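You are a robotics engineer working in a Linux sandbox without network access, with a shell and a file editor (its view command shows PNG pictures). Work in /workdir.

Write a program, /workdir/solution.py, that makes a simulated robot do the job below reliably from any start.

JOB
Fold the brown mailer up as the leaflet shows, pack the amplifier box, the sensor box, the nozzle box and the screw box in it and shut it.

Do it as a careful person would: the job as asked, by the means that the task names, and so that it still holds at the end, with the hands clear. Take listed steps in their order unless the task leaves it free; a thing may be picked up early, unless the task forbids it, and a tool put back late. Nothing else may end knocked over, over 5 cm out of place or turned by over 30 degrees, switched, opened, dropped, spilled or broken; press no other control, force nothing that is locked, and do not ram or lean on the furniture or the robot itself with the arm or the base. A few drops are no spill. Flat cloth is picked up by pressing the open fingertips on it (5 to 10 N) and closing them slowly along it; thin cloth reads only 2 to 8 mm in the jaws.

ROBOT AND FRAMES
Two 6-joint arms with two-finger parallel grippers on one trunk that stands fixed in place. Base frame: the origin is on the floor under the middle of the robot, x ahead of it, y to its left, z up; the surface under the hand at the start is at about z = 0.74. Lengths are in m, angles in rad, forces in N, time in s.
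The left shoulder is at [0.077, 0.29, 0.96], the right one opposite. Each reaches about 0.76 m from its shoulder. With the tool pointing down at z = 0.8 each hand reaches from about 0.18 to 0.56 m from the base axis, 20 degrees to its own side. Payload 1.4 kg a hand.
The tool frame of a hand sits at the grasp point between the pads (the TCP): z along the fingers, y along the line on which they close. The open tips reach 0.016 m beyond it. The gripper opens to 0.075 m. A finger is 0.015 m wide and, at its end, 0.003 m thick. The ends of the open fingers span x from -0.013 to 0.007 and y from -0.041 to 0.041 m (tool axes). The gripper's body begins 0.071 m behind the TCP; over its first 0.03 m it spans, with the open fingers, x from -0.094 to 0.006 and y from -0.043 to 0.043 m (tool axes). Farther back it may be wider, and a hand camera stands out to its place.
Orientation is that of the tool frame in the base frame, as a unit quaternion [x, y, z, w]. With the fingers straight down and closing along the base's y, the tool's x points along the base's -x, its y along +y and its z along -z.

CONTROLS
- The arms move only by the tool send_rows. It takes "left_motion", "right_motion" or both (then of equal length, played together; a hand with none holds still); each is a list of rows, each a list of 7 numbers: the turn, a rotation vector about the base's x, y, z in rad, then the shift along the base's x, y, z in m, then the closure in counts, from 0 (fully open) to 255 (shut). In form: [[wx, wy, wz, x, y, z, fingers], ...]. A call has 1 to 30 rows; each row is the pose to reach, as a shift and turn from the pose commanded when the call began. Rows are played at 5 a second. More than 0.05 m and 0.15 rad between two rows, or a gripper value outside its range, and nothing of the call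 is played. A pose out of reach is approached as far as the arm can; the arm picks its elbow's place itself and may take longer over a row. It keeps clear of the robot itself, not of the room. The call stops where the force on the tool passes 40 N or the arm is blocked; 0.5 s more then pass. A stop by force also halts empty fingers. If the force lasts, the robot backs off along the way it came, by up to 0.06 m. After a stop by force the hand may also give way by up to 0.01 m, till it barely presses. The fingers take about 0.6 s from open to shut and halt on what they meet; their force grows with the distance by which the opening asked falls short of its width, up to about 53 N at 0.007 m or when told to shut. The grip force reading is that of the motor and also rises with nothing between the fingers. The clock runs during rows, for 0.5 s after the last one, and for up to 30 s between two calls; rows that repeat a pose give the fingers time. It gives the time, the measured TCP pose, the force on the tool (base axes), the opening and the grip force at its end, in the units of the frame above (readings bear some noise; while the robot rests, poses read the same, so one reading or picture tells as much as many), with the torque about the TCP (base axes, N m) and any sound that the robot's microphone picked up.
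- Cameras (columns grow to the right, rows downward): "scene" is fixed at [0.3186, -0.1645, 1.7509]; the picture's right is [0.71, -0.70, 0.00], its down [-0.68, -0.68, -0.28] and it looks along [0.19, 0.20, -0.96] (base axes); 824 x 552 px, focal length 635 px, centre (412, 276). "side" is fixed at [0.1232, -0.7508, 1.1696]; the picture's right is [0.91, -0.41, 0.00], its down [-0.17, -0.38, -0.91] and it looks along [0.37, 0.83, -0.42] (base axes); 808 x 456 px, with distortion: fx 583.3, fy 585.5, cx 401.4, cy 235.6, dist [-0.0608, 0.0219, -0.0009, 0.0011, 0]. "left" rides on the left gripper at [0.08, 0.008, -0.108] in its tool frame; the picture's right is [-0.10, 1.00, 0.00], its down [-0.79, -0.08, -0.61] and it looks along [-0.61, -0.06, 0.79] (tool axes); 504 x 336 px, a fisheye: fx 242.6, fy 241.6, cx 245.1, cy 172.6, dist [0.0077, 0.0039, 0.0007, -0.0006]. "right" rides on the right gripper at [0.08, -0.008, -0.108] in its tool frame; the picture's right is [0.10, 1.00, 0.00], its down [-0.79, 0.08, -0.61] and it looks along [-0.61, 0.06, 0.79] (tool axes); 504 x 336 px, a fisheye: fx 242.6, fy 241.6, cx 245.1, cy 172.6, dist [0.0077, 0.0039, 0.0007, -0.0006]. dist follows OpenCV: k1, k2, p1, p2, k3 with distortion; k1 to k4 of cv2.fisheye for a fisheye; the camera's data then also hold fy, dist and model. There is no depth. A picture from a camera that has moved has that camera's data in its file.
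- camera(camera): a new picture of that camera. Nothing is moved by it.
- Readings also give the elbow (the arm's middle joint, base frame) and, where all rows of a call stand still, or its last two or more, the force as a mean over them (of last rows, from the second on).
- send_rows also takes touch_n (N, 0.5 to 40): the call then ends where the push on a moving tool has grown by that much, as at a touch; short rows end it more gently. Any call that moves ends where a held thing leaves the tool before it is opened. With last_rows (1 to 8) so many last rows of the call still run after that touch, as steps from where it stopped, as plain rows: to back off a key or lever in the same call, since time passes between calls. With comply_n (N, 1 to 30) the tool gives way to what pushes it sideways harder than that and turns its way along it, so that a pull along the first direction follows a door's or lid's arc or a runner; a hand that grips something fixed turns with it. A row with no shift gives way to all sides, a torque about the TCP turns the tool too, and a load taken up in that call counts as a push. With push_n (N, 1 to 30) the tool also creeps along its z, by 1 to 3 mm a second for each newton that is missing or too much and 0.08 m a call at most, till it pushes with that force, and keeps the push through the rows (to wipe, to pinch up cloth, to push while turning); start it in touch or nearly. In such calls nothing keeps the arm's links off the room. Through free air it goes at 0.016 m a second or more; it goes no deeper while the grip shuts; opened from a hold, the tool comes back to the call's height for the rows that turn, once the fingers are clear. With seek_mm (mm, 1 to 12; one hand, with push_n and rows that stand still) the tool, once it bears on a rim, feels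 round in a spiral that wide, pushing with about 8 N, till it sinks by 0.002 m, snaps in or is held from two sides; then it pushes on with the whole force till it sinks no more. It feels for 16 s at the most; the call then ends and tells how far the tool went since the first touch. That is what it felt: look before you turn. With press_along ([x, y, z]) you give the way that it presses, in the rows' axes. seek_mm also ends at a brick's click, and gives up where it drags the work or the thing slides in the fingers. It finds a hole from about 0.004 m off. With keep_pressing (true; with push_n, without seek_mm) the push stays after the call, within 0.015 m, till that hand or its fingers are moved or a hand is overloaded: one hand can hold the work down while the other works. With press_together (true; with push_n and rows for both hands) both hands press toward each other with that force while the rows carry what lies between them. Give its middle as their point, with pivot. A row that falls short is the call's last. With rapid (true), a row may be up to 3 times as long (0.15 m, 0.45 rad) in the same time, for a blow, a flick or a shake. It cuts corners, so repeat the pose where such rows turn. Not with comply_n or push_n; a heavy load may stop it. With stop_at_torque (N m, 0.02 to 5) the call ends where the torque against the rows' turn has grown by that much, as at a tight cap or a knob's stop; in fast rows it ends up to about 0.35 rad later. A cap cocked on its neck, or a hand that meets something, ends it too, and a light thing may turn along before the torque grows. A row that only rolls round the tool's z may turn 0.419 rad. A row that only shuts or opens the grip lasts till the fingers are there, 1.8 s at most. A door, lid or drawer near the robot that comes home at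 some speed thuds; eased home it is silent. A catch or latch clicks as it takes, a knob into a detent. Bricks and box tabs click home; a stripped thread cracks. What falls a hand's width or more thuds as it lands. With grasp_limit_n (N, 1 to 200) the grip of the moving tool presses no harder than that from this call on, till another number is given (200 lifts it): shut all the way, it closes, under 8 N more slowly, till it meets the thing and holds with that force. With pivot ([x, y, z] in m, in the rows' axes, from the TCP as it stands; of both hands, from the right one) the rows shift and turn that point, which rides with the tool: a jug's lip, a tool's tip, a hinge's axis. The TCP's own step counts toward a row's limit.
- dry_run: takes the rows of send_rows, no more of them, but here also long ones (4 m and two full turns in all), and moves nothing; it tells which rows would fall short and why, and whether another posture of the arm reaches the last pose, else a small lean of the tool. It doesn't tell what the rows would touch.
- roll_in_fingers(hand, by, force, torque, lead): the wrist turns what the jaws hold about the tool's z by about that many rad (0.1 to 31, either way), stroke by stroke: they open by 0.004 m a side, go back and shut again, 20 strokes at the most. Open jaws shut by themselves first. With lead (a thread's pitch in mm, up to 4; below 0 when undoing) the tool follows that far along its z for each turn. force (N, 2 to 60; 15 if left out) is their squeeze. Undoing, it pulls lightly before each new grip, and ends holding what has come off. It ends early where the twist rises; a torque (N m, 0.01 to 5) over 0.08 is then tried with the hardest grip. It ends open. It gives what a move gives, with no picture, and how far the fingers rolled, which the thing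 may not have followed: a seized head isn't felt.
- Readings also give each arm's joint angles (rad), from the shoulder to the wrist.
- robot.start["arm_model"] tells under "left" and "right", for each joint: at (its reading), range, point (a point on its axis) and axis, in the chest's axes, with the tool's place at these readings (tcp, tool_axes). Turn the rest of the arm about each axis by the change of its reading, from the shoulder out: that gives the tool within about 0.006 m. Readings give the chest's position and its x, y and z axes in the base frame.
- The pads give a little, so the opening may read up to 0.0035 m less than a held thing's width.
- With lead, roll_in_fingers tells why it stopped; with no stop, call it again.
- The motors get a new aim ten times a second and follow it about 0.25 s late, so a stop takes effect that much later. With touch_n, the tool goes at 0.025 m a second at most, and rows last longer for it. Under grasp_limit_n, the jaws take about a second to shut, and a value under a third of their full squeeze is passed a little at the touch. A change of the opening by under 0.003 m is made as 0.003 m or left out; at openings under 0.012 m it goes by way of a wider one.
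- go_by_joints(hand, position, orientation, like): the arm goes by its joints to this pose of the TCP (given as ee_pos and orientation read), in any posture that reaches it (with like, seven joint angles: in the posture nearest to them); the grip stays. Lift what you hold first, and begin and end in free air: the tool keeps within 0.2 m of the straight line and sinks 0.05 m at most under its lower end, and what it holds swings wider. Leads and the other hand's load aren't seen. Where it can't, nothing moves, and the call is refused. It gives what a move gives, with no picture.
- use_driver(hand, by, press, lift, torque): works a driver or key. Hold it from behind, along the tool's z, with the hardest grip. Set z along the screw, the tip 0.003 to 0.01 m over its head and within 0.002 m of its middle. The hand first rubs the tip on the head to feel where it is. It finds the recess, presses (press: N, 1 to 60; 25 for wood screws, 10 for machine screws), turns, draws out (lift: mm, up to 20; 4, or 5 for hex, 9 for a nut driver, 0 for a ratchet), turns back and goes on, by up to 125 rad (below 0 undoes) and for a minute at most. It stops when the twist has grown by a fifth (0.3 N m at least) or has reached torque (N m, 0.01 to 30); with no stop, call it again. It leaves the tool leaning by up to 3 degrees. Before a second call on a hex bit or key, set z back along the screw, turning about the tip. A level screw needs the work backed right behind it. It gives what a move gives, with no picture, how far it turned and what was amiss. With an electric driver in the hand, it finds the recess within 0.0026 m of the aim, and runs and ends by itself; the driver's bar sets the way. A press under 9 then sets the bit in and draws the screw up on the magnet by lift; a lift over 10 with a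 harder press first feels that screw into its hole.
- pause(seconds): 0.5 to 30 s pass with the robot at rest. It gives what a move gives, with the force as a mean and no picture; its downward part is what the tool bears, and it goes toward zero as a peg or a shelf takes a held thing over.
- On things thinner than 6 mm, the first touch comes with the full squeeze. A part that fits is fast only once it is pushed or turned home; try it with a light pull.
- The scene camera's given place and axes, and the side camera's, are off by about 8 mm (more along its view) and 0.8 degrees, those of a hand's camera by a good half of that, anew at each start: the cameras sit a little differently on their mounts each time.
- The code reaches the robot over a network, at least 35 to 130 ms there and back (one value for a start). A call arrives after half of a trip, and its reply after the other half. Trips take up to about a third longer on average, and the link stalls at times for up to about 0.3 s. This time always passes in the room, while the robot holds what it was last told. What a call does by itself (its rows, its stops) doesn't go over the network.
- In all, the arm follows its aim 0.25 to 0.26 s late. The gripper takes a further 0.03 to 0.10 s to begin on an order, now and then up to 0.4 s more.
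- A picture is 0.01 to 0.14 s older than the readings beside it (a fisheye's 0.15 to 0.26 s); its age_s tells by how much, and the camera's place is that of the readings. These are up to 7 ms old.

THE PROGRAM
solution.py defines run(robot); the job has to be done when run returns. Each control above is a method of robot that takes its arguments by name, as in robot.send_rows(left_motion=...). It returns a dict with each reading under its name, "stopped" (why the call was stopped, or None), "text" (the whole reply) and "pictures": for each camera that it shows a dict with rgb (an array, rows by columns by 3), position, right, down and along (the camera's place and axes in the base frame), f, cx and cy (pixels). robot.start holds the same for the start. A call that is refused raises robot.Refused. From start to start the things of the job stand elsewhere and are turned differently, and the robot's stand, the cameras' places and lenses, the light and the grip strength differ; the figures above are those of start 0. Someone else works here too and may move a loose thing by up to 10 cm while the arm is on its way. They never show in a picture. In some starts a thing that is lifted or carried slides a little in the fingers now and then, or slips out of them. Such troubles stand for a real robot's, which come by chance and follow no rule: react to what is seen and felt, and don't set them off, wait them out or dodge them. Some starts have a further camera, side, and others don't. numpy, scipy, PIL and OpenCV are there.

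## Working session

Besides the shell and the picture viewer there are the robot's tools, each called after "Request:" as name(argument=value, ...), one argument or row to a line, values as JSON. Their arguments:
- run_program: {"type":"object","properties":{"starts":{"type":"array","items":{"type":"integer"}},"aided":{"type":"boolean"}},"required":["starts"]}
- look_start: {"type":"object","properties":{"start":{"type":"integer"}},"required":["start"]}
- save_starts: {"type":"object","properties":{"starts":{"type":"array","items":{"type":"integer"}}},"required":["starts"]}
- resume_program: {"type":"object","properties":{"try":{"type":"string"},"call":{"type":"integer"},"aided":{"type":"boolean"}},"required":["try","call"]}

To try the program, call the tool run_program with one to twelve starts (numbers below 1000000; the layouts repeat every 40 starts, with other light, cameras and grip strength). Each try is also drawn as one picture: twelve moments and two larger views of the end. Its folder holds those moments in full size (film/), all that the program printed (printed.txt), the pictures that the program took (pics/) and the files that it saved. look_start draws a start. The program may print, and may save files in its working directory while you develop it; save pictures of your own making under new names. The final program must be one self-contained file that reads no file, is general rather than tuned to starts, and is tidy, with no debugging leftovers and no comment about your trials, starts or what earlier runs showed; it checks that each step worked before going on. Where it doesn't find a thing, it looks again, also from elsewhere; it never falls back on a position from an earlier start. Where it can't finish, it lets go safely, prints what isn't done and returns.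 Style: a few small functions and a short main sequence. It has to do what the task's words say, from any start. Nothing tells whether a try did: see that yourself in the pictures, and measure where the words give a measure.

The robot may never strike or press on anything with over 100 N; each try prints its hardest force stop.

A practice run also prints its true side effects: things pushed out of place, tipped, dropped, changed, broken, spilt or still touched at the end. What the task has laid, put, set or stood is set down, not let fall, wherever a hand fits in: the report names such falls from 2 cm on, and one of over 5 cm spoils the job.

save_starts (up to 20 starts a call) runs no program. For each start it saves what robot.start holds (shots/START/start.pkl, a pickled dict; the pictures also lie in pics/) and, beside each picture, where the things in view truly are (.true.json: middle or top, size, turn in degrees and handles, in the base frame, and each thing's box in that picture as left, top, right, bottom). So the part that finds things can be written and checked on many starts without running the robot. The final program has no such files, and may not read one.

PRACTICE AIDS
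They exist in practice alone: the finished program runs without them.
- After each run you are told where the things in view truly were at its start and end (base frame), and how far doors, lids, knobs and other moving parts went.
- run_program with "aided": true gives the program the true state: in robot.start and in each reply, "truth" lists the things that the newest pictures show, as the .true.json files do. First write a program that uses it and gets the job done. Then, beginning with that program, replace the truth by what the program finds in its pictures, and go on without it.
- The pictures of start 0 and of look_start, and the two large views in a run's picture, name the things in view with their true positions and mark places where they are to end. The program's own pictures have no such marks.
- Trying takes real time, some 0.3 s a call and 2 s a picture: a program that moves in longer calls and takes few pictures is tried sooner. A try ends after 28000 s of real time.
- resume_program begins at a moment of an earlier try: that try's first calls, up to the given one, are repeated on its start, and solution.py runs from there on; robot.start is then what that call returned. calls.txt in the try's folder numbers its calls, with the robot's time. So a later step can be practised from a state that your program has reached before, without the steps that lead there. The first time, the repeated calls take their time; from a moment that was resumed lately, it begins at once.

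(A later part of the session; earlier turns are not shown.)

```bash
cd /workdir; cat src/j_close.py; cat src/k_main.py
```

```text
# ---------------------------------------------------------------- wings, flap and lid

def sideways(mailer, side, inward, forward, yaw=90):
    """The attitude of a hand that comes from one side, with its closing line across the front wall."""
    return mailer.place[:3, :3] @ turn([0, -np.radians(forward), 0]) @ attitude(-yaw * side, inward, -90 * side)


def near_finger(shape, panel, spot, R, side, opening, force):
    """A waypoint on which the finger nearer to the robot pushes a panel on, and into the jaws once it is past upright."""
    push = force * shape.bent({panel: min(shape.angles[panel], 95)}).normal(panel)
    return pose(R, shape.point(panel, *spot) + R[:, 1] * side * opening * MM / 2), opening * MM, push


def front_grip(mailer, arm):
    return pose(sideways(mailer, arm.side, 57, 0), apply(mailer.place, MM * np.array([-54, 48 * arm.side, 47])))


def hold_front(hands, mailer, arm):
    T = front_grip(mailer, arm)
    hands.travel({arm: [(above(back_off(T, 130), 60), 0.03), above(back_off(T, 20), 40)]})
    hands.move({arm: [T, SHUT, T, T, 12 * DOWN]}, speed=0.08)
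    check_pinch(arm)


def leave_front(hands, mailer, arm):
    T = front_grip(mailer, arm)
    hands.move({arm: [SLACK, 0.025, above(back_off(T, 40), 15), above(back_off(T, 150), 40)]})


# The lid's angle and the wing's or flap's, the opening, the hand's lean inward and forward, its yaw, and the push.
WING = [(-18, 25, 70, 58, -5, 90, 0), (-18, 55, 60, 58, -5, 90, 1), (-18, 80, 45, 58, -8, 90, 3.5), (-20, 105, 47, 58, -10, 90, 5),
        (-20, 125, 39, 58, -12, 90, 6), (-18, 150, 24, 58, -14, 90, 5), (-16, 178, 3, 58, -14, 90, 2)]
WING_BACK = [(-14, 150, 30, 58, -14, 90, 0), (-16, 110, 60, 58, -10, 90, 0), (-18, 70, 60, 58, -5, 90, 0)]
WRENCH = [(-26, 28, 2), (-32, 55, 4), (-38, 80, 5), (-42, 104, 5)]
# The lid's and the flap's angle, the least opening and the hand's lean forward.
PULL = [(-22, 25, 60, 15), (-20, 52, 72, 12), (-14, 72, 72, 6), (-8, 90, 72, -2), (0, 105, 54, -9), (11, 121, 0, -10), (22, 136, 0, -6)]
SWING = [(30, 135, 0, 1), (40, 135, 0, 9), (50, 135, 0, 17), (60, 135, 0, 25), (70, 135, 0, 33)]


def lid_path(mailer, side, panel, spot, rows):
    return [near_finger(mailer.bent({"lid": lid, panel: angle}), panel, spot, sideways(mailer, side, *attitude_), side, opening, force)
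            for lid, angle, opening, *attitude_, force in rows]


def wing_grip(mailer, side, lid, angle):
    shape, wing = mailer.bent({"lid": lid, ("wing", side): angle}), ("wing", side)
    R = shape.frame(wing)[:3, :3] @ turn([0, np.pi / 2, 0]) @ attitude(-90 * side, 55, -90 * side)
    return pose(R, shape.point(wing, 156, 97 * side, 1.5))


def bend_wing(hands, mailer, arm):
    """Pinch a wing and wrench it round, so that it stays about half folded."""
    grip = lambda lid, angle: wing_grip(mailer, arm.side, lid, angle)
    first, last = grip(mailer.angles["lid"], 0), grip(-18, 60)
    hands.travel({arm: [(above(back_off(first, 130), 20), OPEN), back_off(first, 60)]})
    hands.move({arm: [first, 0.03, SHUT, first, *[grip(-18, angle) for angle in (20, 45, 70, 92, 112)]]})
    dbg(hands, 'wrenched', ('side', arm.name))
    hands.move({arm: [grip(-18, 85), last, 0.045, back_off(last, 75)]})


def flatten_wing(hands, mailer, arm):
    """Pinch a half folded wing flat on the lid, from where it springs back to a right angle."""
    side = arm.side
    path, back = (lid_path(mailer, side, ("wing", side), (166, 114 * side), rows) for rows in (WING, WING_BACK))
    first, last = path[0][0], back[-1][0]
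    hands.travel({arm: [(back_off(first, 50), 0.07)]})
    hands.move({arm: path}, speed=0.08)
    dbg(hands, 'flat')
    hands.move({arm: back + [back_off(last, 60), above(back_off(last, 130), 40)]})


def squared(mailer):
    """The mailer with upright walls and the lid's slope as it was seen."""
    seen = mailer.angles
    return Mailer(mailer.place, {"front": 90, "back": 90, "lid": seen["back"] + seen["lid"] - 90, "flap": seen["flap"]})


def fold_wing(hands, mailer, arm):
    mailer, holder = squared(mailer), hands.other(arm)
    hold_front(hands, mailer, holder)
    bend_wing(hands, mailer, arm)
    flatten_wing(hands, mailer, arm)
    leave_front(hands, mailer, holder)


def bend_flap(hands, mailer, arm):
    """Pinch the tuck flap and wrench it round, so that it stays about half folded."""
    def grip(lid, flap, force=0):
        shape, R = mailer.bent({"lid": lid, "flap": flap}), sideways(mailer, arm.side, np.interp(flap, [28, 104], [40, 30]), np.clip(lid + flap, 7, 62))
        return pose(R, shape.point("flap", 232, 33 * arm.side, 1.5)), -force * shape.normal("lid")

    first, last = grip(mailer.angles["lid"], mailer.angles["flap"])[0], grip(-32, 60)[0]
    hands.travel({arm: [(above(back_off(first, 90), 10), OPEN), back_off(first, 60)]})
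    hands.move({arm: [first, 0.03, SHUT, *[grip(*row) for row in WRENCH]]})
    dbg(hands, 'wrenched')
    check_pinch(arm)
    hands.move({arm: [(last, SLACK), 0.05, back_off(last, 70)]})


def v_grip(mailer, side, lid, flap, least, forward):
    """The pose and opening with which the fingertips hold lid and flap in a V, and the lid's frame."""
    shape, R = mailer.bent({"lid": lid, "flap": flap}), sideways(mailer, side, np.interp(lid, [0, 22], [42, 30]), forward)
    tip, across = shape.point("flap", 254, 30 * side), side * R[:, 1]
    opening = max(least * MM, (shape.point("lid", 217, 0) - tip) @ shape.normal("lid") / (across @ shape.normal("lid")))
    return pose(R, tip + across * opening / 2 - 0.004 * R[:, 0]), opening, shape.frame("lid")


def form_v(hands, mailer, arm):
    """Push the flap down and pinch it against the lid, in a V so narrow that it cannot slip out."""
    behind, touching, *steps = (v_grip(mailer, arm.side, *row) for row in PULL)
    follow(hands, {arm: [(above(behind[0], 45), behind[1]), behind[0], touching[:2]]})
    keep_up(hands, arm, steps[:2], (-2, 0, 0), (-11, 0, -3), (0, 0, 10))
    dbg(hands, 'pulled')
    keep_up(hands, arm, steps[2:], arm.push @ steps[1][2][:3, :3], (-11, 0, -3), (0, 0, 10))
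    dbg(hands, 'V')
    hands.move({arm: [along(steps[-1][2], -3, 0, 3)]})


def push_down_path(mailer, side):
    """The path on which the finger on the flap lets go and the other one pushes the lid shut."""
    path = []
    for lid, opening, forward, force in ((71, 43, 22, 4), (73, 56, 2, 5), (82, 62, -12, 6), (90, 62, -14, 8), (90, 62, -14, 12)):
        shape, R = mailer.bent({"lid": lid}), sideways(mailer, side, 25, forward)
        finger = shape.point("lid", 178, 30 * side)
        path.append((pose(R, finger - R[:, 1] * side * opening * MM / 2), opening * MM, force * shape.normal("lid")))
    return path


def shut_lid(hands, mailer, arm):
    """Swing the lid down with its flap held in, till that is behind the front wall."""
    mailer, holder = squared(mailer), hands.other(arm)
    hold_front(hands, mailer, holder)
    bend_flap(hands, mailer, arm)
    form_v(hands, mailer, arm)
    leave_front(hands, mailer, holder)
    keep_up(hands, arm, [v_grip(mailer, arm.side, *row) for row in SWING], (-3, 0, 2), (-4, 0, 0), (-2, 0, 12))
    dbg(hands, 'in')
    check(arm.grip > 1, "lid and flap are not between the fingers")
    hands.move({arm: push_down_path(mailer, arm.side)}, speed=0.05)
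    dbg(hands, 'shut')
    hands.pause(10)
    hands.move({arm: [SLACK, above(arm.goal, 10)]}, speed=0.03)


def press_lid(hands, mailer, arm):
    T = at(mailer.place, -30, 0, 61, -90 * arm.side, 20, -90 * arm.side)
    follow(hands, {arm: press_path(T, 12 * DOWN)}, 0.05)
    dbg(hands, 'pressed')
    hands.pause(10)
    hands.move({arm: [SLACK, above(T, 10)]}, speed=0.03)


# ---------------------------------------------------------------- the job

def pair(name, degrees):
    return {(name, side): degrees for side in (1, -1)}


def ears(side, front=90, back=90):
    return {("front ear", side): front, ("back ear", side): back}


def side_wall(side, outer=90, top=90, inner=90):
    return {("outer", side): outer, ("top", side): top, ("inner", side): inner}


FLAT = {}
BACK_UP = {"back": 95, "lid": -23} | pair("back ear", -44)
WALLS_UP = BACK_UP | {"front": 97} | pair("front ear", -44)
EARS_IN = {"front": 90, "back": 90, "lid": -22} | ears(1) | ears(-1)
OPEN_BOX = EARS_IN | side_wall(1) | side_wall(-1)
WINGS_IN = OPEN_BOX | pair("wing", 90)


def work(hands, eye, mailer, step, arguments, shapes, from_side=False, tolerance=28):
    """Do a step till the mailer is seen in the first of these shapes. The others are those
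    that it may have if the step fails; the last is the one that it had before."""
    folded = [name for name, angle in shapes[0].items() if angle - shapes[-1].get(name, 0) > 30]
    for _ in range(4):
        done = attempt(hands, step, mailer, *arguments)
        mailer = eye.mailer(mailer.place, *shapes, from_side=from_side)
        if done and all(mailer.angles[name] > shapes[0][name] - tolerance for name in folded):
            return mailer
    raise Failed("it does not stay folded")


def make_room(hands, eye, mailer):
    """Set aside the boxes that lie where the mailer is folded."""
    zones, moved = busy_zones(mailer.place, *eye.places), set()
    for _ in range(12):
        boxes = eye.boxes(SLOTS)
        check(len(boxes) == len(SLOTS), "not all boxes were found")
        names = [name for name in in_the_way(hands, zones, boxes) if name not in moved or room(zones, boxes[name][:2, 3]) < 0]
        if not names:
            return eye.mailer(mailer.place, FLAT)
        name, box = names[0], boxes[names[0]]
        for_other_hand = eye.places[1][0, 3] + 0.03, -0.08 * np.sign(box[1, 3])
        if set_aside(hands, eye, name, box, parking_places(eye, zones, name, boxes) + [for_other_hand]):
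            moved.add(name)
    raise Failed("the boxes are still in the way")


def lay_sideways(hands, eye, mailer):
    """Drag the blank to its first work place, turning it by 50 degrees at a time."""
    place = eye.places[0]
    for _ in range(12):
        if np.less(gap(mailer.place, place), [0.018, 0.08]).all():
            return mailer
        goal = between(mailer.place, place, min(1, np.radians(50) / (gap(mailer.place, place)[1] + 1e-9)))
        attempt(hands, stroke, mailer.place, goal, eye.table[0][0] + 0.02)
        mailer = eye.mailer(between(mailer.place, goal, 0.66), FLAT)
    raise Failed("the blank does not follow the fingers")


def lay_upright(hands, eye, mailer, shape):
    """Carry the mailer to its second work place, unless it lies there."""
    place = eye.places[1]
    for _ in range(4):
        if np.less(gap(mailer.place, place), [0.03, 0.2]).all():
            return mailer
        done = attempt(hands, carry, mailer, place, lid_and_front_hand(hands, mailer)[0])
        mailer = eye.mailer(place if done else mailer.place, shape)
    raise Failed("the mailer could not be carried")


def raise_back(hands, eye, mailer):
    return work(hands, eye, mailer, fold_back, [], [BACK_UP, {"back": 35, "lid": 10}, FLAT])


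def raise_front(hands, eye, mailer):
    shapes = [WALLS_UP, BACK_UP | {"front": 40}, BACK_UP]
    mailer = work(hands, eye, mailer, start_front, [], shapes[1:], tolerance=17)
    return work(hands, eye, mailer, fold_front, [], shapes)


def turn_ears_in(hands, eye, mailer):
    before = WALLS_UP | {"front": 82, "back": 82}
    mailer = lay_upright(hands, eye, mailer, WALLS_UP)
    for arm in hands.both:
        shapes = [before | ears(arm.side, *angles) for angles in product((90, -44), repeat=2)]
        mailer, before = work(hands, eye, mailer, fold_ears, [arm], shapes), shapes[0]
    return mailer


def roll_sides(hands, eye, mailer):
    before = EARS_IN
    for arm in (hands.right, hands.left):
        mailer = lay_upright(hands, eye, mailer, before)
        shapes = [before | side_wall(arm.side, *angles) for angles in ((90, 90, 90), (45, 45, 20), (12, 4, 12))]
        mailer, before = work(hands, eye, mailer, roll_side, [arm, hands.clicks], shapes), shapes[0]
    return mailer


def pack_box(hands, eye, mailer, name):
    put = False
    for _ in range(5):
        box = eye.boxes([name]).get(name)
        check(put or box is not None, f"the {name} box was not found")
        if box is None or within(rectangle(mailer.place, -54, 54, 90), box[:2, 3]) > 0:
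            return mailer
        put = stow(hands, eye, mailer, name, box)
        mailer = eye.mailer(mailer.place, OPEN_BOX, OPEN_BOX | {"lid": 5})
        if eye.packed(mailer, name):
            return mailer
    raise Failed(f"the {name} box could not be put in")


def pack(hands, eye, mailer):
    mailer = lay_upright(hands, eye, mailer, OPEN_BOX)
    for name in SLOTS:
        mailer = pack_box(hands, eye, mailer, name)
    return mailer


def turn_wings_in(hands, eye, mailer):
    before = OPEN_BOX
    for arm in (hands.right, hands.left):
        shapes = [before | {("wing", arm.side): angle} for angle in (90, 0)]
        mailer, before = work(hands, eye, mailer, fold_wing, [arm], shapes, tolerance=16), shapes[0]
    return mailer


def shut(hands, eye, mailer):
    shapes = [WINGS_IN | {"lid": lid, "flap": flap} for lid, flap in ((90, 90), (77, 99), (48, 58), (15, 58), (-20, 58), (-22, 0))]
    mailer = work(hands, eye, mailer, shut_lid, [hands.left], shapes, from_side=True, tolerance=22)
    return work(hands, eye, mailer, press_lid, [hands.left], shapes, from_side=True, tolerance=5)


STEPS = {"making room": make_room, "turning the blank": lay_sideways, "the back wall": raise_back,
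         "the front wall": raise_front, "the ears": turn_ears_in, "the side walls": roll_sides,
         "packing the boxes": pack, "the lid's wings": turn_wings_in, "shutting the lid": shut}


def run(robot):
    hands, undone = Hands(robot), dict(STEPS)
    try:
        view, blank = calibrate(hands)
        eye, mailer = Eye(hands, view, blank), Mailer(blank)
        for name, step in STEPS.items():
            mailer = step(hands, eye, mailer)
            del undone[name]
        print("The mailer is folded, packed and shut.")
    except Failed as trouble:
        with suppress(Failed):
            draw_back(hands)
            park(hands)
        print(f"Gave up: {trouble}. Not done: {', '.join(undone)}.")
```

```bash
cd /workdir; cat src/b_arm.py; cat src/h_sides.py
```

```text
# ---------------------------------------------------------------- arms

JOINTS = [0, 1, 3, 4, 5, 6]
ELBOW, LEAST_BEND = 2, 0.38
STIFFNESS = np.array([78.0, 75, 65, 11, 11, 10])
SLACK = np.zeros(3)
OUT_OF_REACH = "out of reach"
TO_TIP = pose(p=[0, 0, TIP])
FINGERTIPS, PALM = np.zeros(3), MM * np.array([6, 0, -87])
CUBE = np.array(list(product((-1, 1), repeat=3)))
HAND = [MM * np.array([(x, side * y, z) for x, y, z in corners for side in (1, -1)]) for corners in (
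    [(-10, 45, 4), (10, 45, 4), (-105, 55, -65), (15, 55, -65), (-105, 55, -130), (15, 55, -130)],
    [(0, 28, -105), (108, 28, -105), (0, 28, -165), (108, 28, -165)],
    [(x, 60, z) for x in (-125, 35) for z in (-120, -225)])]


class Arm:
    """One arm: its kinematics, what is known of its errors, and what it was last told."""

    def __init__(self, name, start):
        model, chest = start["arm_model"][name], np.array(start["chest position"])
        self.name, self.side = name, SIDES[name]
        self.home = np.array(model["at"])[JOINTS]
        self.limits = np.array(model["range"])[JOINTS]
        self.limits[ELBOW, 0] = LEAST_BEND
        self.points = np.array(model["point"])[JOINTS] + chest
        self.axes = np.array([unit(model["axis"][j]) for j in JOINTS])
        self.tool = pose(square(np.transpose(model["tool_axes"])), model["tcp"] + chest) @ TO_TIP
        self.offset, self.base = np.zeros(6), np.eye(4)
        self.friction = np.radians([0.2, 0.78, 0.45, 0.4, 0.45, 0.35])
        self.mount = self.lens = None
        self.lost, self.lapsed, self.bearing = True, False, FINGERTIPS
        self.read(start)
        self.opening = self.width
        self.rebase()

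    def read(self, reply):
        n = self.name
        self.reading = pose(Rotation.from_quat(reply[n + "_orientation"]).as_matrix(),
                            reply[n + "_ee_pos"]) @ TO_TIP
        self.joints = self.invert(self.reading, np.array(reply[n + "_joint angles"])[JOINTS], -np.inf, np.inf)[0]
        self.width, self.grip = reply[n + "_gripper_width"], reply[n + "_finger_force"]
        self.force = np.array(reply.get(n + "_mean force", reply[n + "_force"]))

    def rebase(self):
        """Take the place where the arm is for the one it was told to go to."""
        self.aim, self.lead, self.push = self.reading, np.zeros(6), SLACK
        self.goal_joints = self.joints + self.offset
        self.goal = self.true_pose()

    def state(self):
        return self.goal, self.opening, self.push

    def chain(self, q):
        """The tips' pose, and each joint's axis and a point on it."""
        R, t, axes, points = np.eye(3), np.zeros(3), [], []
        for axis, point, angle in zip(self.axes, self.points, q - self.home):
            axes.append(R @ axis)
            points.append(R @ point + t)
            r = turn(axis * angle)
            t, R = t + R @ (point - r @ point), R @ r
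        return pose(R, t) @ self.tool, np.array(axes), np.array(points)

    def forward(self, q):
        return self.base @ self.chain(q)[0]

    def true_pose(self):
        return self.forward(self.joints + self.offset)

    def solids(self):
        """Convex bodies that hold the arm as it stands."""
        tips, _, points = self.chain(self.joints + self.offset)
        joints = points[1:5, None] + 0.045 * CUBE
        links = [np.r_[a, b] for a, b in zip(joints, joints[1:])]
        return [apply(self.base, solid) for solid in links + [apply(tips, part) for part in HAND]]

    def solve(self, T, *seeds):
        """Joint angles for a true pose, and by how much they miss it."""
        low, high = (self.limits + self.offset[:, None] + [0.02, -0.02]).T
        best = None, np.inf
        for q in seeds or (self.goal_joints, self.home):
            if best[1] > MM:
                found = self.invert(inverse(self.base) @ T, q, low, high)
                best = found if found[1] < 0.8 * best[1] else best
        return best

    def invert(self, T, q, low, high):
        for _ in range(40):
            now, axes, points = self.chain(q)
            error = np.r_[T[:3, 3] - now[:3, 3], 0.1 * turn_of(T[:3, :3] @ now[:3, :3].T)]
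            if np.linalg.norm(error) < 5e-5:
                break
            J = np.r_[np.cross(axes, now[:3, 3] - points).T, 0.1 * axes.T]
            for _ in range(2):
                step = J.T @ np.linalg.solve(J @ J.T + 2e-5 * np.eye(6), error)
                J = J * ~(((q <= low) & (step < 0)) | ((q >= high) & (step > 0)))
            new = np.clip(q + step * min(1, 0.4 / (np.abs(step).max() + 1e-9)), low, high)
            if np.abs(new - q).max() < 1e-4:
                break
            q = new
        return q, np.linalg.norm(error)

    def order(self, q, push=SLACK):
        """The pose to command so that the soft joints come to q and the tips push as asked."""
        self.lead = np.clip(self.lead + 3 * (q - self.goal_joints), -self.friction, self.friction)
        self.goal_joints, self.push = q, push
        tips, axes, points = self.chain(q)
        told = q - self.offset + self.lead + np.cross(axes, apply(tips, self.bearing) - points) @ push / STIFFNESS
        return self.chain(np.clip(told, *(self.limits + [0.004, -0.004]).T))[0]


def row_between(start, T, opening):
    shift = (T @ inverse(TO_TIP))[:3, 3] - (start @ inverse(TO_TIP))[:3, 3]
    counts = np.clip(255 * (1 - opening / OPEN), 0, 255)
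    return [*map(float, turn_of(T[:3, :3] @ start[:3, :3].T)), *map(float, shift), float(counts)]


class Hands:
    """Moves both arms along paths of true poses."""

    def __init__(self, robot):
        self.robot = robot
        self.left, self.right = (Arm(name, robot.start) for name in SIDES)
        self.both = self.left, self.right
        self.clicks = 0

    def other(self, arm):
        return self.right if arm is self.left else self.left

    def call(self, control, **arguments):
        try:
            reply = getattr(self.robot, control)(**arguments)
        except self.robot.Refused as refusal:
            raise Failed(str(refusal)) from refusal
        for arm in self.both:
            arm.read(reply)
        self.clicks += reply["text"].count("click")
        return reply

    def pause(self, seconds=0.5):
        self.call("pause", seconds=seconds)

    def picture(self, name):
        return self.robot.camera(camera=name)["pictures"][name]

    def jump(self, arm, T):
        """Go to a pose by the joints; this also makes the commanded pose known."""
        q, _ = arm.solve(T)
        aim = arm.order(q)
        tcp = aim @ inverse(TO_TIP)
        reply = self.call("go_by_joints", hand=arm.name, position=tcp[:3, 3].tolist(),
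                          orientation=Rotation.from_matrix(tcp[:3, :3]).as_quat().tolist(),
                          like=np.insert(q - arm.offset, 2, 0).tolist())
        arm.aim, arm.goal, arm.lost = aim, T, bool(reply["stopped"])
        if arm.lost:
            arm.rebase()
            raise Stopped(reply["stopped"])

    def travel(self, paths, speed=0.2, **options):
        """Move briskly through free air, by the joints where the straight way is barred.
        An arm whose commanded pose was lost at a stop gets it anew."""
        ends = {arm: reduce(waypoint, path, arm.state()) for arm, path in paths.items()}
        try:
            self.move(paths, speed=speed, spin=0.7, **options)
        except OutOfReach:
            for arm, (T, _, _) in ends.items():
                self.jump(arm, T)
            self.move({arm: [end] for arm, end in ends.items()}, **options)
        for arm in paths:
            if arm.lost:
                self.jump(arm, arm.goal)

    def move(self, paths, speed=0.12, spin=0.55, **options):
        """paths maps arms to lists of waypoints. A waypoint is a pose, an opening, a push, or a
        tuple of such; what it leaves out stays. The arms pass their waypoints together."""
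        steps = {arm: [] for arm in paths}
        last = {arm: arm.state() for arm in paths}
        for i in range(max(map(len, paths.values()))):
            ahead, count = {}, 1
            for arm, path in paths.items():
                ahead[arm] = waypoint(last[arm], path[i]) if i < len(path) else last[arm]
                (A, a, f), (B, b, g) = last[arm], ahead[arm]
                distance, angle = gap(A, B)
                count = max(count, 5 * distance / speed, 5 * angle / spin, abs(b - a) / 0.02,
                            np.linalg.norm(g - f) / 4)
            count = int(np.ceil(count - 1e-6))
            for arm in paths:
                (A, a, f), (B, b, g) = last[arm], ahead[arm]
                steps[arm] += [(between(A, B, t), a + (b - a) * t, f + (g - f) * t)
                               for t in np.arange(1, count + 1) / count]
            last = ahead
        self.play(steps, **options)

    def play(self, steps, carrying=False, **options):
        """Send the steps as rows. An idle arm that lost its push at a stop gets it back."""
        rows = [{arm: (arm.order(arm.solve(T)[0], push), opening) for arm, (T, opening, push) in zip(steps, step)}
                for step in zip(*steps.values())]
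        for arm in steps:
            arm.goal, arm.lapsed = steps[arm][-1][0], False
        while rows:
            held = {arm: (arm.order(arm.goal_joints, arm.push), arm.opening) for arm in self.both if arm.lapsed}
            rows = [held | row for row in rows]
            rows = short_rows([{arm: (arm.aim, arm.opening) for arm in rows[0]}] + rows)
            batch = rows[:30]
            reply = self.call("send_rows", **options, **{
                arm.name + "_motion": [row_between(arm.aim, *row[arm]) for row in batch] for arm in batch[0]})
            stopped, short = reply["stopped"], reply["text"].partition(OUT_OF_REACH)[2]
            row = re.search(r"row (\d+)", stopped or short)
            done = min(int(row[1]), len(batch)) if row else len(batch)
            for arm, (aim, opening) in batch[done - 1].items():
                arm.aim, arm.opening, arm.lapsed = aim, opening, False
            for arm in self.both:
                if stopped or f"{arm.name} hand {OUT_OF_REACH}" in reply["text"]:
                    arm.aim, arm.lost, arm.lapsed = arm.reading, True, arm not in steps and arm.push.any()
            if shortfall(short) > 0.015 or stopped and (carrying or "left the tool" not in stopped):
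                for arm in steps:
                    if arm.aim is arm.reading:
                        arm.rebase()
                    else:
                        arm.goal = arm.true_pose()
                raise Stopped(stopped) if stopped else OutOfReach("a pose is out of reach")
            rows = rows[done:] or rows[-1:] * bool(stopped)


def shortfall(text):
    miss = re.search(r"short by ([\d.]+) m and ([\d.]+) rad", text)
    return float(miss[1]) + 0.1 * float(miss[2]) if miss else np.inf if text else 0


def short_rows(rows):
    """The rows after the first, with more put in where the steps are too long."""
    out = []
    for last, row in zip(rows, rows[1:]):
        parts = max(int(np.ceil(max(d / 0.042, a / 0.14, 1e-6))) for d, a in (gap(last[arm][0], row[arm][0]) for arm in row))
        out += [{arm: (between(last[arm][0], T, k / parts), opening) for arm, (T, opening) in row.items()}
                for k in range(1, parts + 1)]
    return out


def waypoint(last, item):
    state = list(last)
    for part in item if isinstance(item, tuple) else (item,):
        state[(1, 2, 0)[np.ndim(part)]] = part
    return tuple(state)




# ---------------------------------------------------------------- ears and side walls, lid away from the robot

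def astride(mailer, side, inward, forward):
    """The attitude of a hand that comes from one side, with its closing line across the side wall."""
    return mailer.place[:3, :3] @ turn([-side * np.radians(inward), 0, 0]) @ attitude(0, forward, 0)


def aside(mailer, T, side, v=230, z=170):
    """A pose moved out to one side of the mailer and up."""
    u = apply(inverse(mailer.place), T[:3, 3])[0]
    return pose(T[:3, :3], apply(mailer.place, [u, side * v * MM, z * MM]))


def hold_floor(hands, mailer, arm, opening):
    """Press on the floor with spread fingers, which also keep the front and back wall from leaning in."""
    T = at(mailer.place, 0, 24 * arm.side, 4, -90 * arm.side, 40, -90 * arm.side)
    hands.travel({arm: [(aside(mailer, T, arm.side), SHUT), above(back_off(T, 60), 70), above(T, 25)]})
    hands.move({arm: [above(T, 18), opening, *landing(T), 15 * DOWN]}, speed=0.07)


def leave_floor(hands, mailer, arm):
    T = arm.goal
    hands.move({arm: [SLACK, above(T, 8), 0.02, above(back_off(T, 60), 70), aside(mailer, T, arm.side)]}, speed=0.15)


EAR_ARCS = {"front ear": [(-70, 90, 35, 90), (-30, 90, 35, 90), (15, 90, 35, 90), (60, 90, 38, 90), (95, 90, 42, 90),
                          (118, 90, 45, 85), (138, 90, 45, 80)],
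            "back ear": [(-72, 0, 58, 90), (-30, 0, 58, 90), (15, 0, 58, 88), (60, 20, 56, 80), (95, 50, 54, 70),
                         (118, 72, 52, 63), (136, 82, 49, 59)]}


def fold_ear(hands, mailer, arm, name):
    side, ear = arm.side, (name, arm.side)
    end = 1 if name == "back ear" else -1
    path = [touch(mailer.bent({ear: angle}), ear, (74 * end, 129 * side),
                  mailer.place[:3, :3] @ attitude(-yaw * side, lean, -toward * side), 2 * (angle > -50))
            for angle, yaw, lean, toward in EAR_ARCS[name]]
    first, last = shifted(path[0][0], along(mailer.place, 0.014 * end, 0.004 * side, 0)), path[3][0]
    hands.move({arm: [(aside(mailer, first, side, 210, 110), SHUT), aside(mailer, first, side, 170, 40), first]}, speed=0.15)
    hands.move({arm: path}, speed=0.08)
    hands.pause(15)
    hands.move({arm: [(path[-2][0], SLACK), path[-3][0], last]}, speed=0.06)
    hands.move({arm: [aside(mailer, last, side, 150, 45), aside(mailer, last, side, 200, 110)]}, speed=0.15)


def fold_ears(hands, mailer, arm):
    mailer, holder = Mailer(mailer.place, {"front": 82, "back": 82}), hands.other(arm)
    hold_floor(hands, mailer, holder, 0.071)
    for name in EAR_ARCS:
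        fold_ear(hands, mailer, arm, name)
    leave_floor(hands, mailer, holder)


def right_walls(hands, mailer, arm):
    """Push the front and the back wall up till their ears stand on the floor."""
    side = arm.side
    for wall, end, yaw, lean in (("front", -1, 90, 40), ("back", 1, 0, 68)):
        R = mailer.place[:3, :3] @ attitude(-yaw * side, lean, -90 * side)
        ready, near, home = (touch(mailer.bent({wall: angle}), wall, (90 * end, 76 * side), R, force)
                             for angle, force in ((45, 0), (75, 0), (94, 4)))
        first = shifted(ready[0], along(mailer.place, 0.005 * end, 0, 0.008))
        hands.move({arm: [(aside(mailer, first, side, 200, 110), SHUT), aside(mailer, first, side, 140, 50), first]}, speed=0.15)
        hands.move({arm: [near, home, home[0], (first, SLACK)]}, speed=0.05)
        hands.move({arm: [aside(mailer, first, side, 140, 50), aside(mailer, first, side, 200, 110)]}, speed=0.15)


def rolled(mailer, side, outer, bend):
    return mailer.bent({("outer", side): outer, ("top", side): bend / 2, ("inner", side): bend / 2})


def lift_path(mailer, side, top, squeeze):
    shapes = [rolled(mailer, side, a - min(0.3 * a, 8), 2 * min(0.3 * a, 8)) for a in (0, 4, 9, 15, 22, 30, 38, 46) if a <= top]
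    return edge_lift(astride(mailer, side, 9, 16), side, shapes, ("inner", side), (-8, side * 214.5),
                     mailer.point("floor", -8, side * 93, 1.5), squeeze, 0.045)


# The three creases' angles, how far from the last one the upper fingertip pushes, the opening,
# the hand's lean inward and forward, and the push.
HOOK = [(2, 0, 0, 66, 0, 52, 5, 0), (2, 0, 0, 40, 0, 54, 5, 0), (6, 0, 0, 18, 0, 56, 8, 0), (20, 3, 6, 18, 0, 58, 10, 2),
        (40, 5, 10, 18, 10, 58, 14, 2.5), (65, 5, 10, 18, 35, 58, 18, 3), (88, 8, 10, 18, 45, 58, 22, 4)]
TUCK = [(90, 25, 12, 18, 45, 56, 24, 8), (90, 50, 12, 18, 45, 48, 26, 8.5), (90, 75, 12, 18, 45, 35, 26, 9),
        (90, 95, 15, 19, 45, 22, 26, 9.5), (90, 92, 45, 24, 42, 8, 30, 5.5)]


def side_path(mailer, side, rows):
    path, inner = [], ("inner", side)
    for *angles, reach, opening, lean, forward, force in rows:
        shape = mailer.bent(dict(zip((("outer", side), ("top", side), inner), angles)))
        R = astride(mailer, side, lean, forward)
        tip = shape.point(inner, 0, side * (158 + reach))
        path.append((pose(R, tip + R[:, 1] * side * opening * MM / 2), opening * MM, force * shape.normal(inner)))
    return path


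def tuck_side(hands, mailer, arm):
    """Roll the side flap over the ears. If the front or back wall is in its way, the other hand spreads them."""
    path = side_path(mailer, arm.side, HOOK + TUCK)
    first = shifted(path[0][0], along(mailer.place, 0, 0.012 * arm.side, 0))
    hands.travel({arm: [(above(first, 40), SHUT), above(first, 12)]})
    hands.move({arm: path[:-2]}, speed=0.07)
    for spread in (0.04, 0.054, 0.064):
        hands.move({arm: [path[-3], *path[-3:]], hands.other(arm): [spread]}, speed=0.07)
        dbg(hands, 'tucked', (arm.name,))
        if tip_in(mailer, arm)[2] < 48:
            return
    raise Failed("the inner wall does not go in")


def seat_wall(hands, mailer, arm):
    """Pinch the double wall flat, press on it with the palm and loosen the grip, till its tabs click into the floor."""
    def hand(u, z, forward):
        return pose(astride(mailer, arm.side, 0, forward), apply(mailer.place, MM * np.array([u, 90 * arm.side, z])))

    home, force, clicks = hand(42, 15, 52), 15, hands.clicks
    hands.move({arm: [(hand(18, 32, 40), 0.042, SLACK), hand(42, 28, 52), hand(42, 19, 52)], hands.other(arm): [0.04]}, speed=0.05)
    arm.bearing = PALM
    hands.move({arm: [SHUT, SLACK, SLACK]})
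    dbg(hands, 'pinched', (arm.name,))
    for loose in (0.01, 0.0115, 0.01, 0.013, 0.01):
        try:
            hands.move({arm: [SHUT, (home, force * DOWN), home, loose, home, home, home]})
            force += np.clip(36 - np.linalg.norm(arm.force), -4, 8)
        except Stopped:
            force -= 4
        dbg(hands, 'pressed %.0f' % force, (arm.name,))
        if hands.clicks > clicks + 1:
            break
    hands.move({arm: [0.013, 22 * DOWN, home, home]})
    dbg(hands, 'seated', (arm.name,))
    hands.move({arm: [0.014, (hand(42, 20, 52), SLACK), 0.04, hand(10, 85, 40), aside(mailer, hand(0, 0, 30), arm.side)]})
    arm.bearing = FINGERTIPS


def roll_side(hands, mailer, arm, clicks):
    """Fold one side wall, unless its tabs have been heard since there were so many clicks."""
    if hands.clicks > clicks:
        return
    side, holder, seen, mailer = arm.side, hands.other(arm), mailer.angles, Mailer(mailer.place)
    hold_floor(hands, mailer, holder, 0.04)
    hands.move({holder: [along(mailer.place, 0, 4 * side, -17)]})
    if seen["outer", side] < 28:
        if seen["inner", -side] < 45:
            right_walls(hands, mailer, arm)
        for top, squeeze in ((38, 9.5), (46, 9)):
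            follow(hands, {arm: lift_path(mailer, side, top, squeeze)})
        dbg(hands, 'lifted', (arm.name,))
    tuck_side(hands, mailer, arm)
    seat_wall(hands, mailer, arm)
    leave_floor(hands, mailer, holder)
    check(hands.clicks > clicks, "the tabs have not clicked in")
```

```bash
cd /workdir; sed -n 1,75p src/g_fold.py; sed -n 1,60p src/d_calib.py; grep -n "FLAP =" -A2 runs/101_start1/solution.py | cut -c1-200; grep -n "def v_grip" -A22 runs/101_start1/solution.py | cut -c1-220; grep -n "def shut_lid" -A18 runs/101_start1/solution.py | cut -c1-220
```

```text
# ---------------------------------------------------------------- folding

DOWN = np.array([0, 0, -1.0])


def at(frame, x, y, z, yaw=0, lean=0, toward=0, pad=0.0):
    """A hand's pose in a frame, in mm and degrees. With pad, the place is that of the point so
    far along the closing line, as a rule one fingertip."""
    return frame @ pose(attitude(yaw, lean, toward), MM * np.array([x, y, z])) @ pose(p=[0, -pad * MM, 0])


def along(frame, *force):
    return frame[:3, :3] @ np.array(force, float)


def turned(frame, degrees):
    return frame @ pose(turn([0, 0, np.radians(degrees)]))


def above(T, height):
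    return shifted(T, [0, 0, height * MM])


def at_least(T, height):
    """A pose, raised if it is less than this high over the table."""
    return shifted(T, [0, 0, max(0.0, TABLE + height - T[2, 3])])


def landing(T):
    """The last centimetre of a way down, in steps short enough for a soft touch."""
    return [above(T, height) for height in (14, 11, 8, 5, 2.5, 0)]


def edge_lift(R, side, shapes, panel, spot, hinge, squeeze, opening=OPEN):
    """The path on which an open hand's outer pad bears on a flat panel's edge and carries it up.
    shapes are the mailers that it passes through."""
    def hand(shape, out=0.0):
        return pose(R, shape.point(panel, *spot) + out * MM * shape.outward(panel) - R[:, 1] * side * opening / 2)

    first, inward = shapes[0], -shapes[0].outward(panel)
    path = [(above(hand(first, 7), 50), opening), *landing(hand(first, 7)), 3 * DOWN,
            (hand(first), 0.6 * squeeze * inward + 3 * DOWN), (hand(first, -2), squeeze * inward + 2 * DOWN)]
    path += [(hand(shape, -2), squeeze * unit((hinge - shape.point(panel, *spot)) * [1, 1, 0.6]))
             for shape in shapes[1:]]
    return path + [SLACK, hand(shapes[3], 25)]


def follow(hands, paths, speed=0.07):
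    """Go to the paths' beginnings briskly and follow them with care."""
    hands.travel({arm: path[:1] for arm, path in paths.items()})
    hands.move({arm: path[1:] for arm, path in paths.items()}, speed=speed)


def keep_up(hands, arm, steps, push, least, most):
    """Take the fingers through steps against a crease, each a pose, an opening and the pushed panel's frame.
    The joints are soft, so the push, counted in that frame, is adjusted till the fingers keep up."""
    for T, opening, frame in steps:
        for _ in range(4):
            hands.move({arm: [(T, opening, along(frame, *push))]}, speed=0.07)
            lag = (T - arm.true_pose())[:3, 3] @ frame[:3, :3]
            print('   keep', np.array(push), lag / MM)
            push, before = np.clip(push + 180 * lag, least, most), push
            if np.linalg.norm(push - before) < 1:
                break
        check(lag[2] < 0.015, "the card does not give way")


def tip_in(mailer, arm):
    """Where the fingertips are in the mailer's frame, in mm."""
    return apply(inverse(mailer.place), arm.true_pose()[:3, 3]) / MM


def check_pinch(arm):
    check(0.001 < arm.width < 0.006, "the card is not between the fingers")

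# ---------------------------------------------------------------- calibration

APEX = np.array([0.0045, 0.0025, 0.0])
ERROR_SIZES = np.repeat([0.008, 0.012, 0.045, 0.003, 0.014, 0.005, 0.001], [1, 2, 3, 3, 2, 3, 3])
# The hand's yaw, lean and its bearing, then its place from the blank's middle in mm.
LOOKS = [(75, 50, -90, 20, 260, 130), (60, 60, -90, -50, 240, 110), (85, 55, -60, -10, 180, 90),
         (70, 55, -60, -120, 60, 90), (50, 25, -30, -60, -80, 140), (55, 20, 0, 60, -60, 90),
         (75, 5, 90, 100, -60, 80), (-45, 20, 0, -110, -80, 140), (-90, 25, 0, 30, 120, 110),
         (-90, 25, -150, -10, 130, 100), (-45, 55, -90, 30, 110, 180), (-40, 20, -30, 80, 140, 90),
         (-30, 10, 60, 100, 190, 180), (-65, 50, -30, -80, 240, 170)]


def rest_pose(arm):
    return pose(attitude(), [0.16, 0.5 * arm.side, 0.95])


def park(hands, *arms):
    """Lift the hands and take them aside, out of the cameras' way."""
    arms = arms or hands.both
    hands.travel({arm: [at_least(arm.goal, 0.18), rest_pose(arm)] for arm in arms})


def draw_back(hands):
    """Let go and take the hands out of the work along their fingers, the one that holds it down last."""
    for arm in sorted(hands.both, key=lambda arm: -arm.push[2]):
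        arm.bearing = FINGERTIPS
        if arm.goal[2, 3] < TABLE + 0.3 and gap(arm.goal, rest_pose(arm))[0] > 0.1:
            opening = min(OPEN, arm.width + 0.02 * (arm.opening < arm.width - MM))
            for step in ((SLACK, opening), above(back_off(arm.goal, 70), 15)):
                with suppress(Stopped):
                    hands.move({arm: [step]}, grasp_limit_n=200)


def attempt(hands, step, *arguments):
    """Do a step and take the hands aside. Returns whether it went through."""
    try:
        step(hands, *arguments)
    except Failed as trouble:
        print('TROUBLE', step, repr(trouble)[:150])
        dbg(hands, 'trouble', ('scene',))
        draw_back(hands)
        return False
    finally:
        park(hands)
    return True


def find_apex(views, guess):
    """The pixel of a fingertip's point, which stays dark in all of a hand's pictures."""
    grey = np.median([v.grey for v in views], 0)
    column, row = np.int32(guess)
    patch = cv2.resize(grey[row - 16:row + 20, column - 16:column + 16], None, fx=8, fy=8,
                       interpolation=cv2.INTER_CUBIC)
    dark = patch < (np.percentile(patch, 4) + np.percentile(patch, 70)) / 2
    _, labels, stats, _ = cv2.connectedComponentsWithStats(np.uint8(dark))
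    rows, columns = np.nonzero(labels == 1 + stats[1:, cv2.CC_STAT_AREA].argmax())
    top = rows < rows.min() + 12
    return np.array([column - 16 + (columns[top].mean() + 0.5) / 8, row - 16 + rows.min() / 8])


1599:FLAP = [(-30, 35, 60, 30, 15, 90, 0), (-5, 60, 70, 30, 12, 90, 2), (6, 74, 75, 30, 4, 90, 4.5), (10, 88, 72, 30, -5, 90, 6)]
1600-
1601-
1662:def v_grip(mailer, side, lid, flap):
1663-    """The pose and opening with which the fingertips hold lid and flap in a V, and the lid's frame."""
1664-    shape, R = mailer.bent({"lid": lid, "flap": flap}), sideways(mailer, side, 30, 0.8 * (lid - 29))
1665-    tip, across = shape.point("flap", 254, 30 * side), side * R[:, 1]
1666-    opening = (shape.point("lid", 217, 0) - tip) @ shape.normal("lid") / (across @ shape.normal("lid"))
1667-    return pose(R, tip + across * opening / 2 - 0.004 * R[:, 0]), opening, shape.frame("lid")
1668-
1669-
1670-def form_v(hands, mailer, arm):
1671-    """Pull the flap down and pinch it against the lid, in a V so narrow that it cannot slip out."""
1672-    path = lid_path(mailer, arm.side, "flap", (254, 30 * arm.side), FLAP)
1673-    hands.travel({arm: [(above(path[0][0], 45), 0.06)]})
1674-    hands.move({arm: path}, speed=0.08)
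1675-    dbg(hands, 'pulled')
1676-    steps = [v_grip(mailer, arm.side, *angles) for angles in ((15, 104), (19, 120), (22, 136))]
1677-    keep_up(hands, arm, steps, (-4, 0, 0), (-11, 0, -3), (0, 0, 10))
1678-    dbg(hands, 'V')
1679-    hands.move({arm: [along(steps[-1][2], -3, 0, 3)]})
1680-
1681-
1682-def push_down_path(mailer, side):
1683-    """The path on which the finger on the flap lets go and the other one pushes the lid shut."""
1684-    path = []
1692:def shut_lid(hands, mailer, arm):
1693-    """Swing the lid down with its flap held in, till that is behind the front wall."""
1694-    mailer, holder = squared(mailer), hands.other(arm)
1695-    hold_front(hands, mailer, holder)
1696-    bend_flap(hands, mailer, arm)
1697-    form_v(hands, mailer, arm)
1698-    leave_front(hands, mailer, holder)
1699-    keep_up(hands, arm, [v_grip(mailer, arm.side, lid, 135) for lid in range(30, 71, 10)], (-3, 0, 2), (-4, 0, 0), (-2, 0, 12))
1700-    dbg(hands, 'in')
1701-    check(arm.grip > 1, "lid and flap are not between the fingers")
1702-    hands.move({arm: push_down_path(mailer, arm.side)}, speed=0.05)
1703-    dbg(hands, 'shut')
1704-    hands.pause(10)
1705-    hands.move({arm: [SLACK, above(arm.goal, 10)]}, speed=0.03)
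1706-
1707-
1708-def press_lid(hands, mailer, arm):
1709-    T = at(mailer.place, -30, 0, 61, -90 * arm.side, 20, -90 * arm.side)
1710-    follow(hands, {arm: press_path(T, 12 * DOWN)}, 0.05)
```

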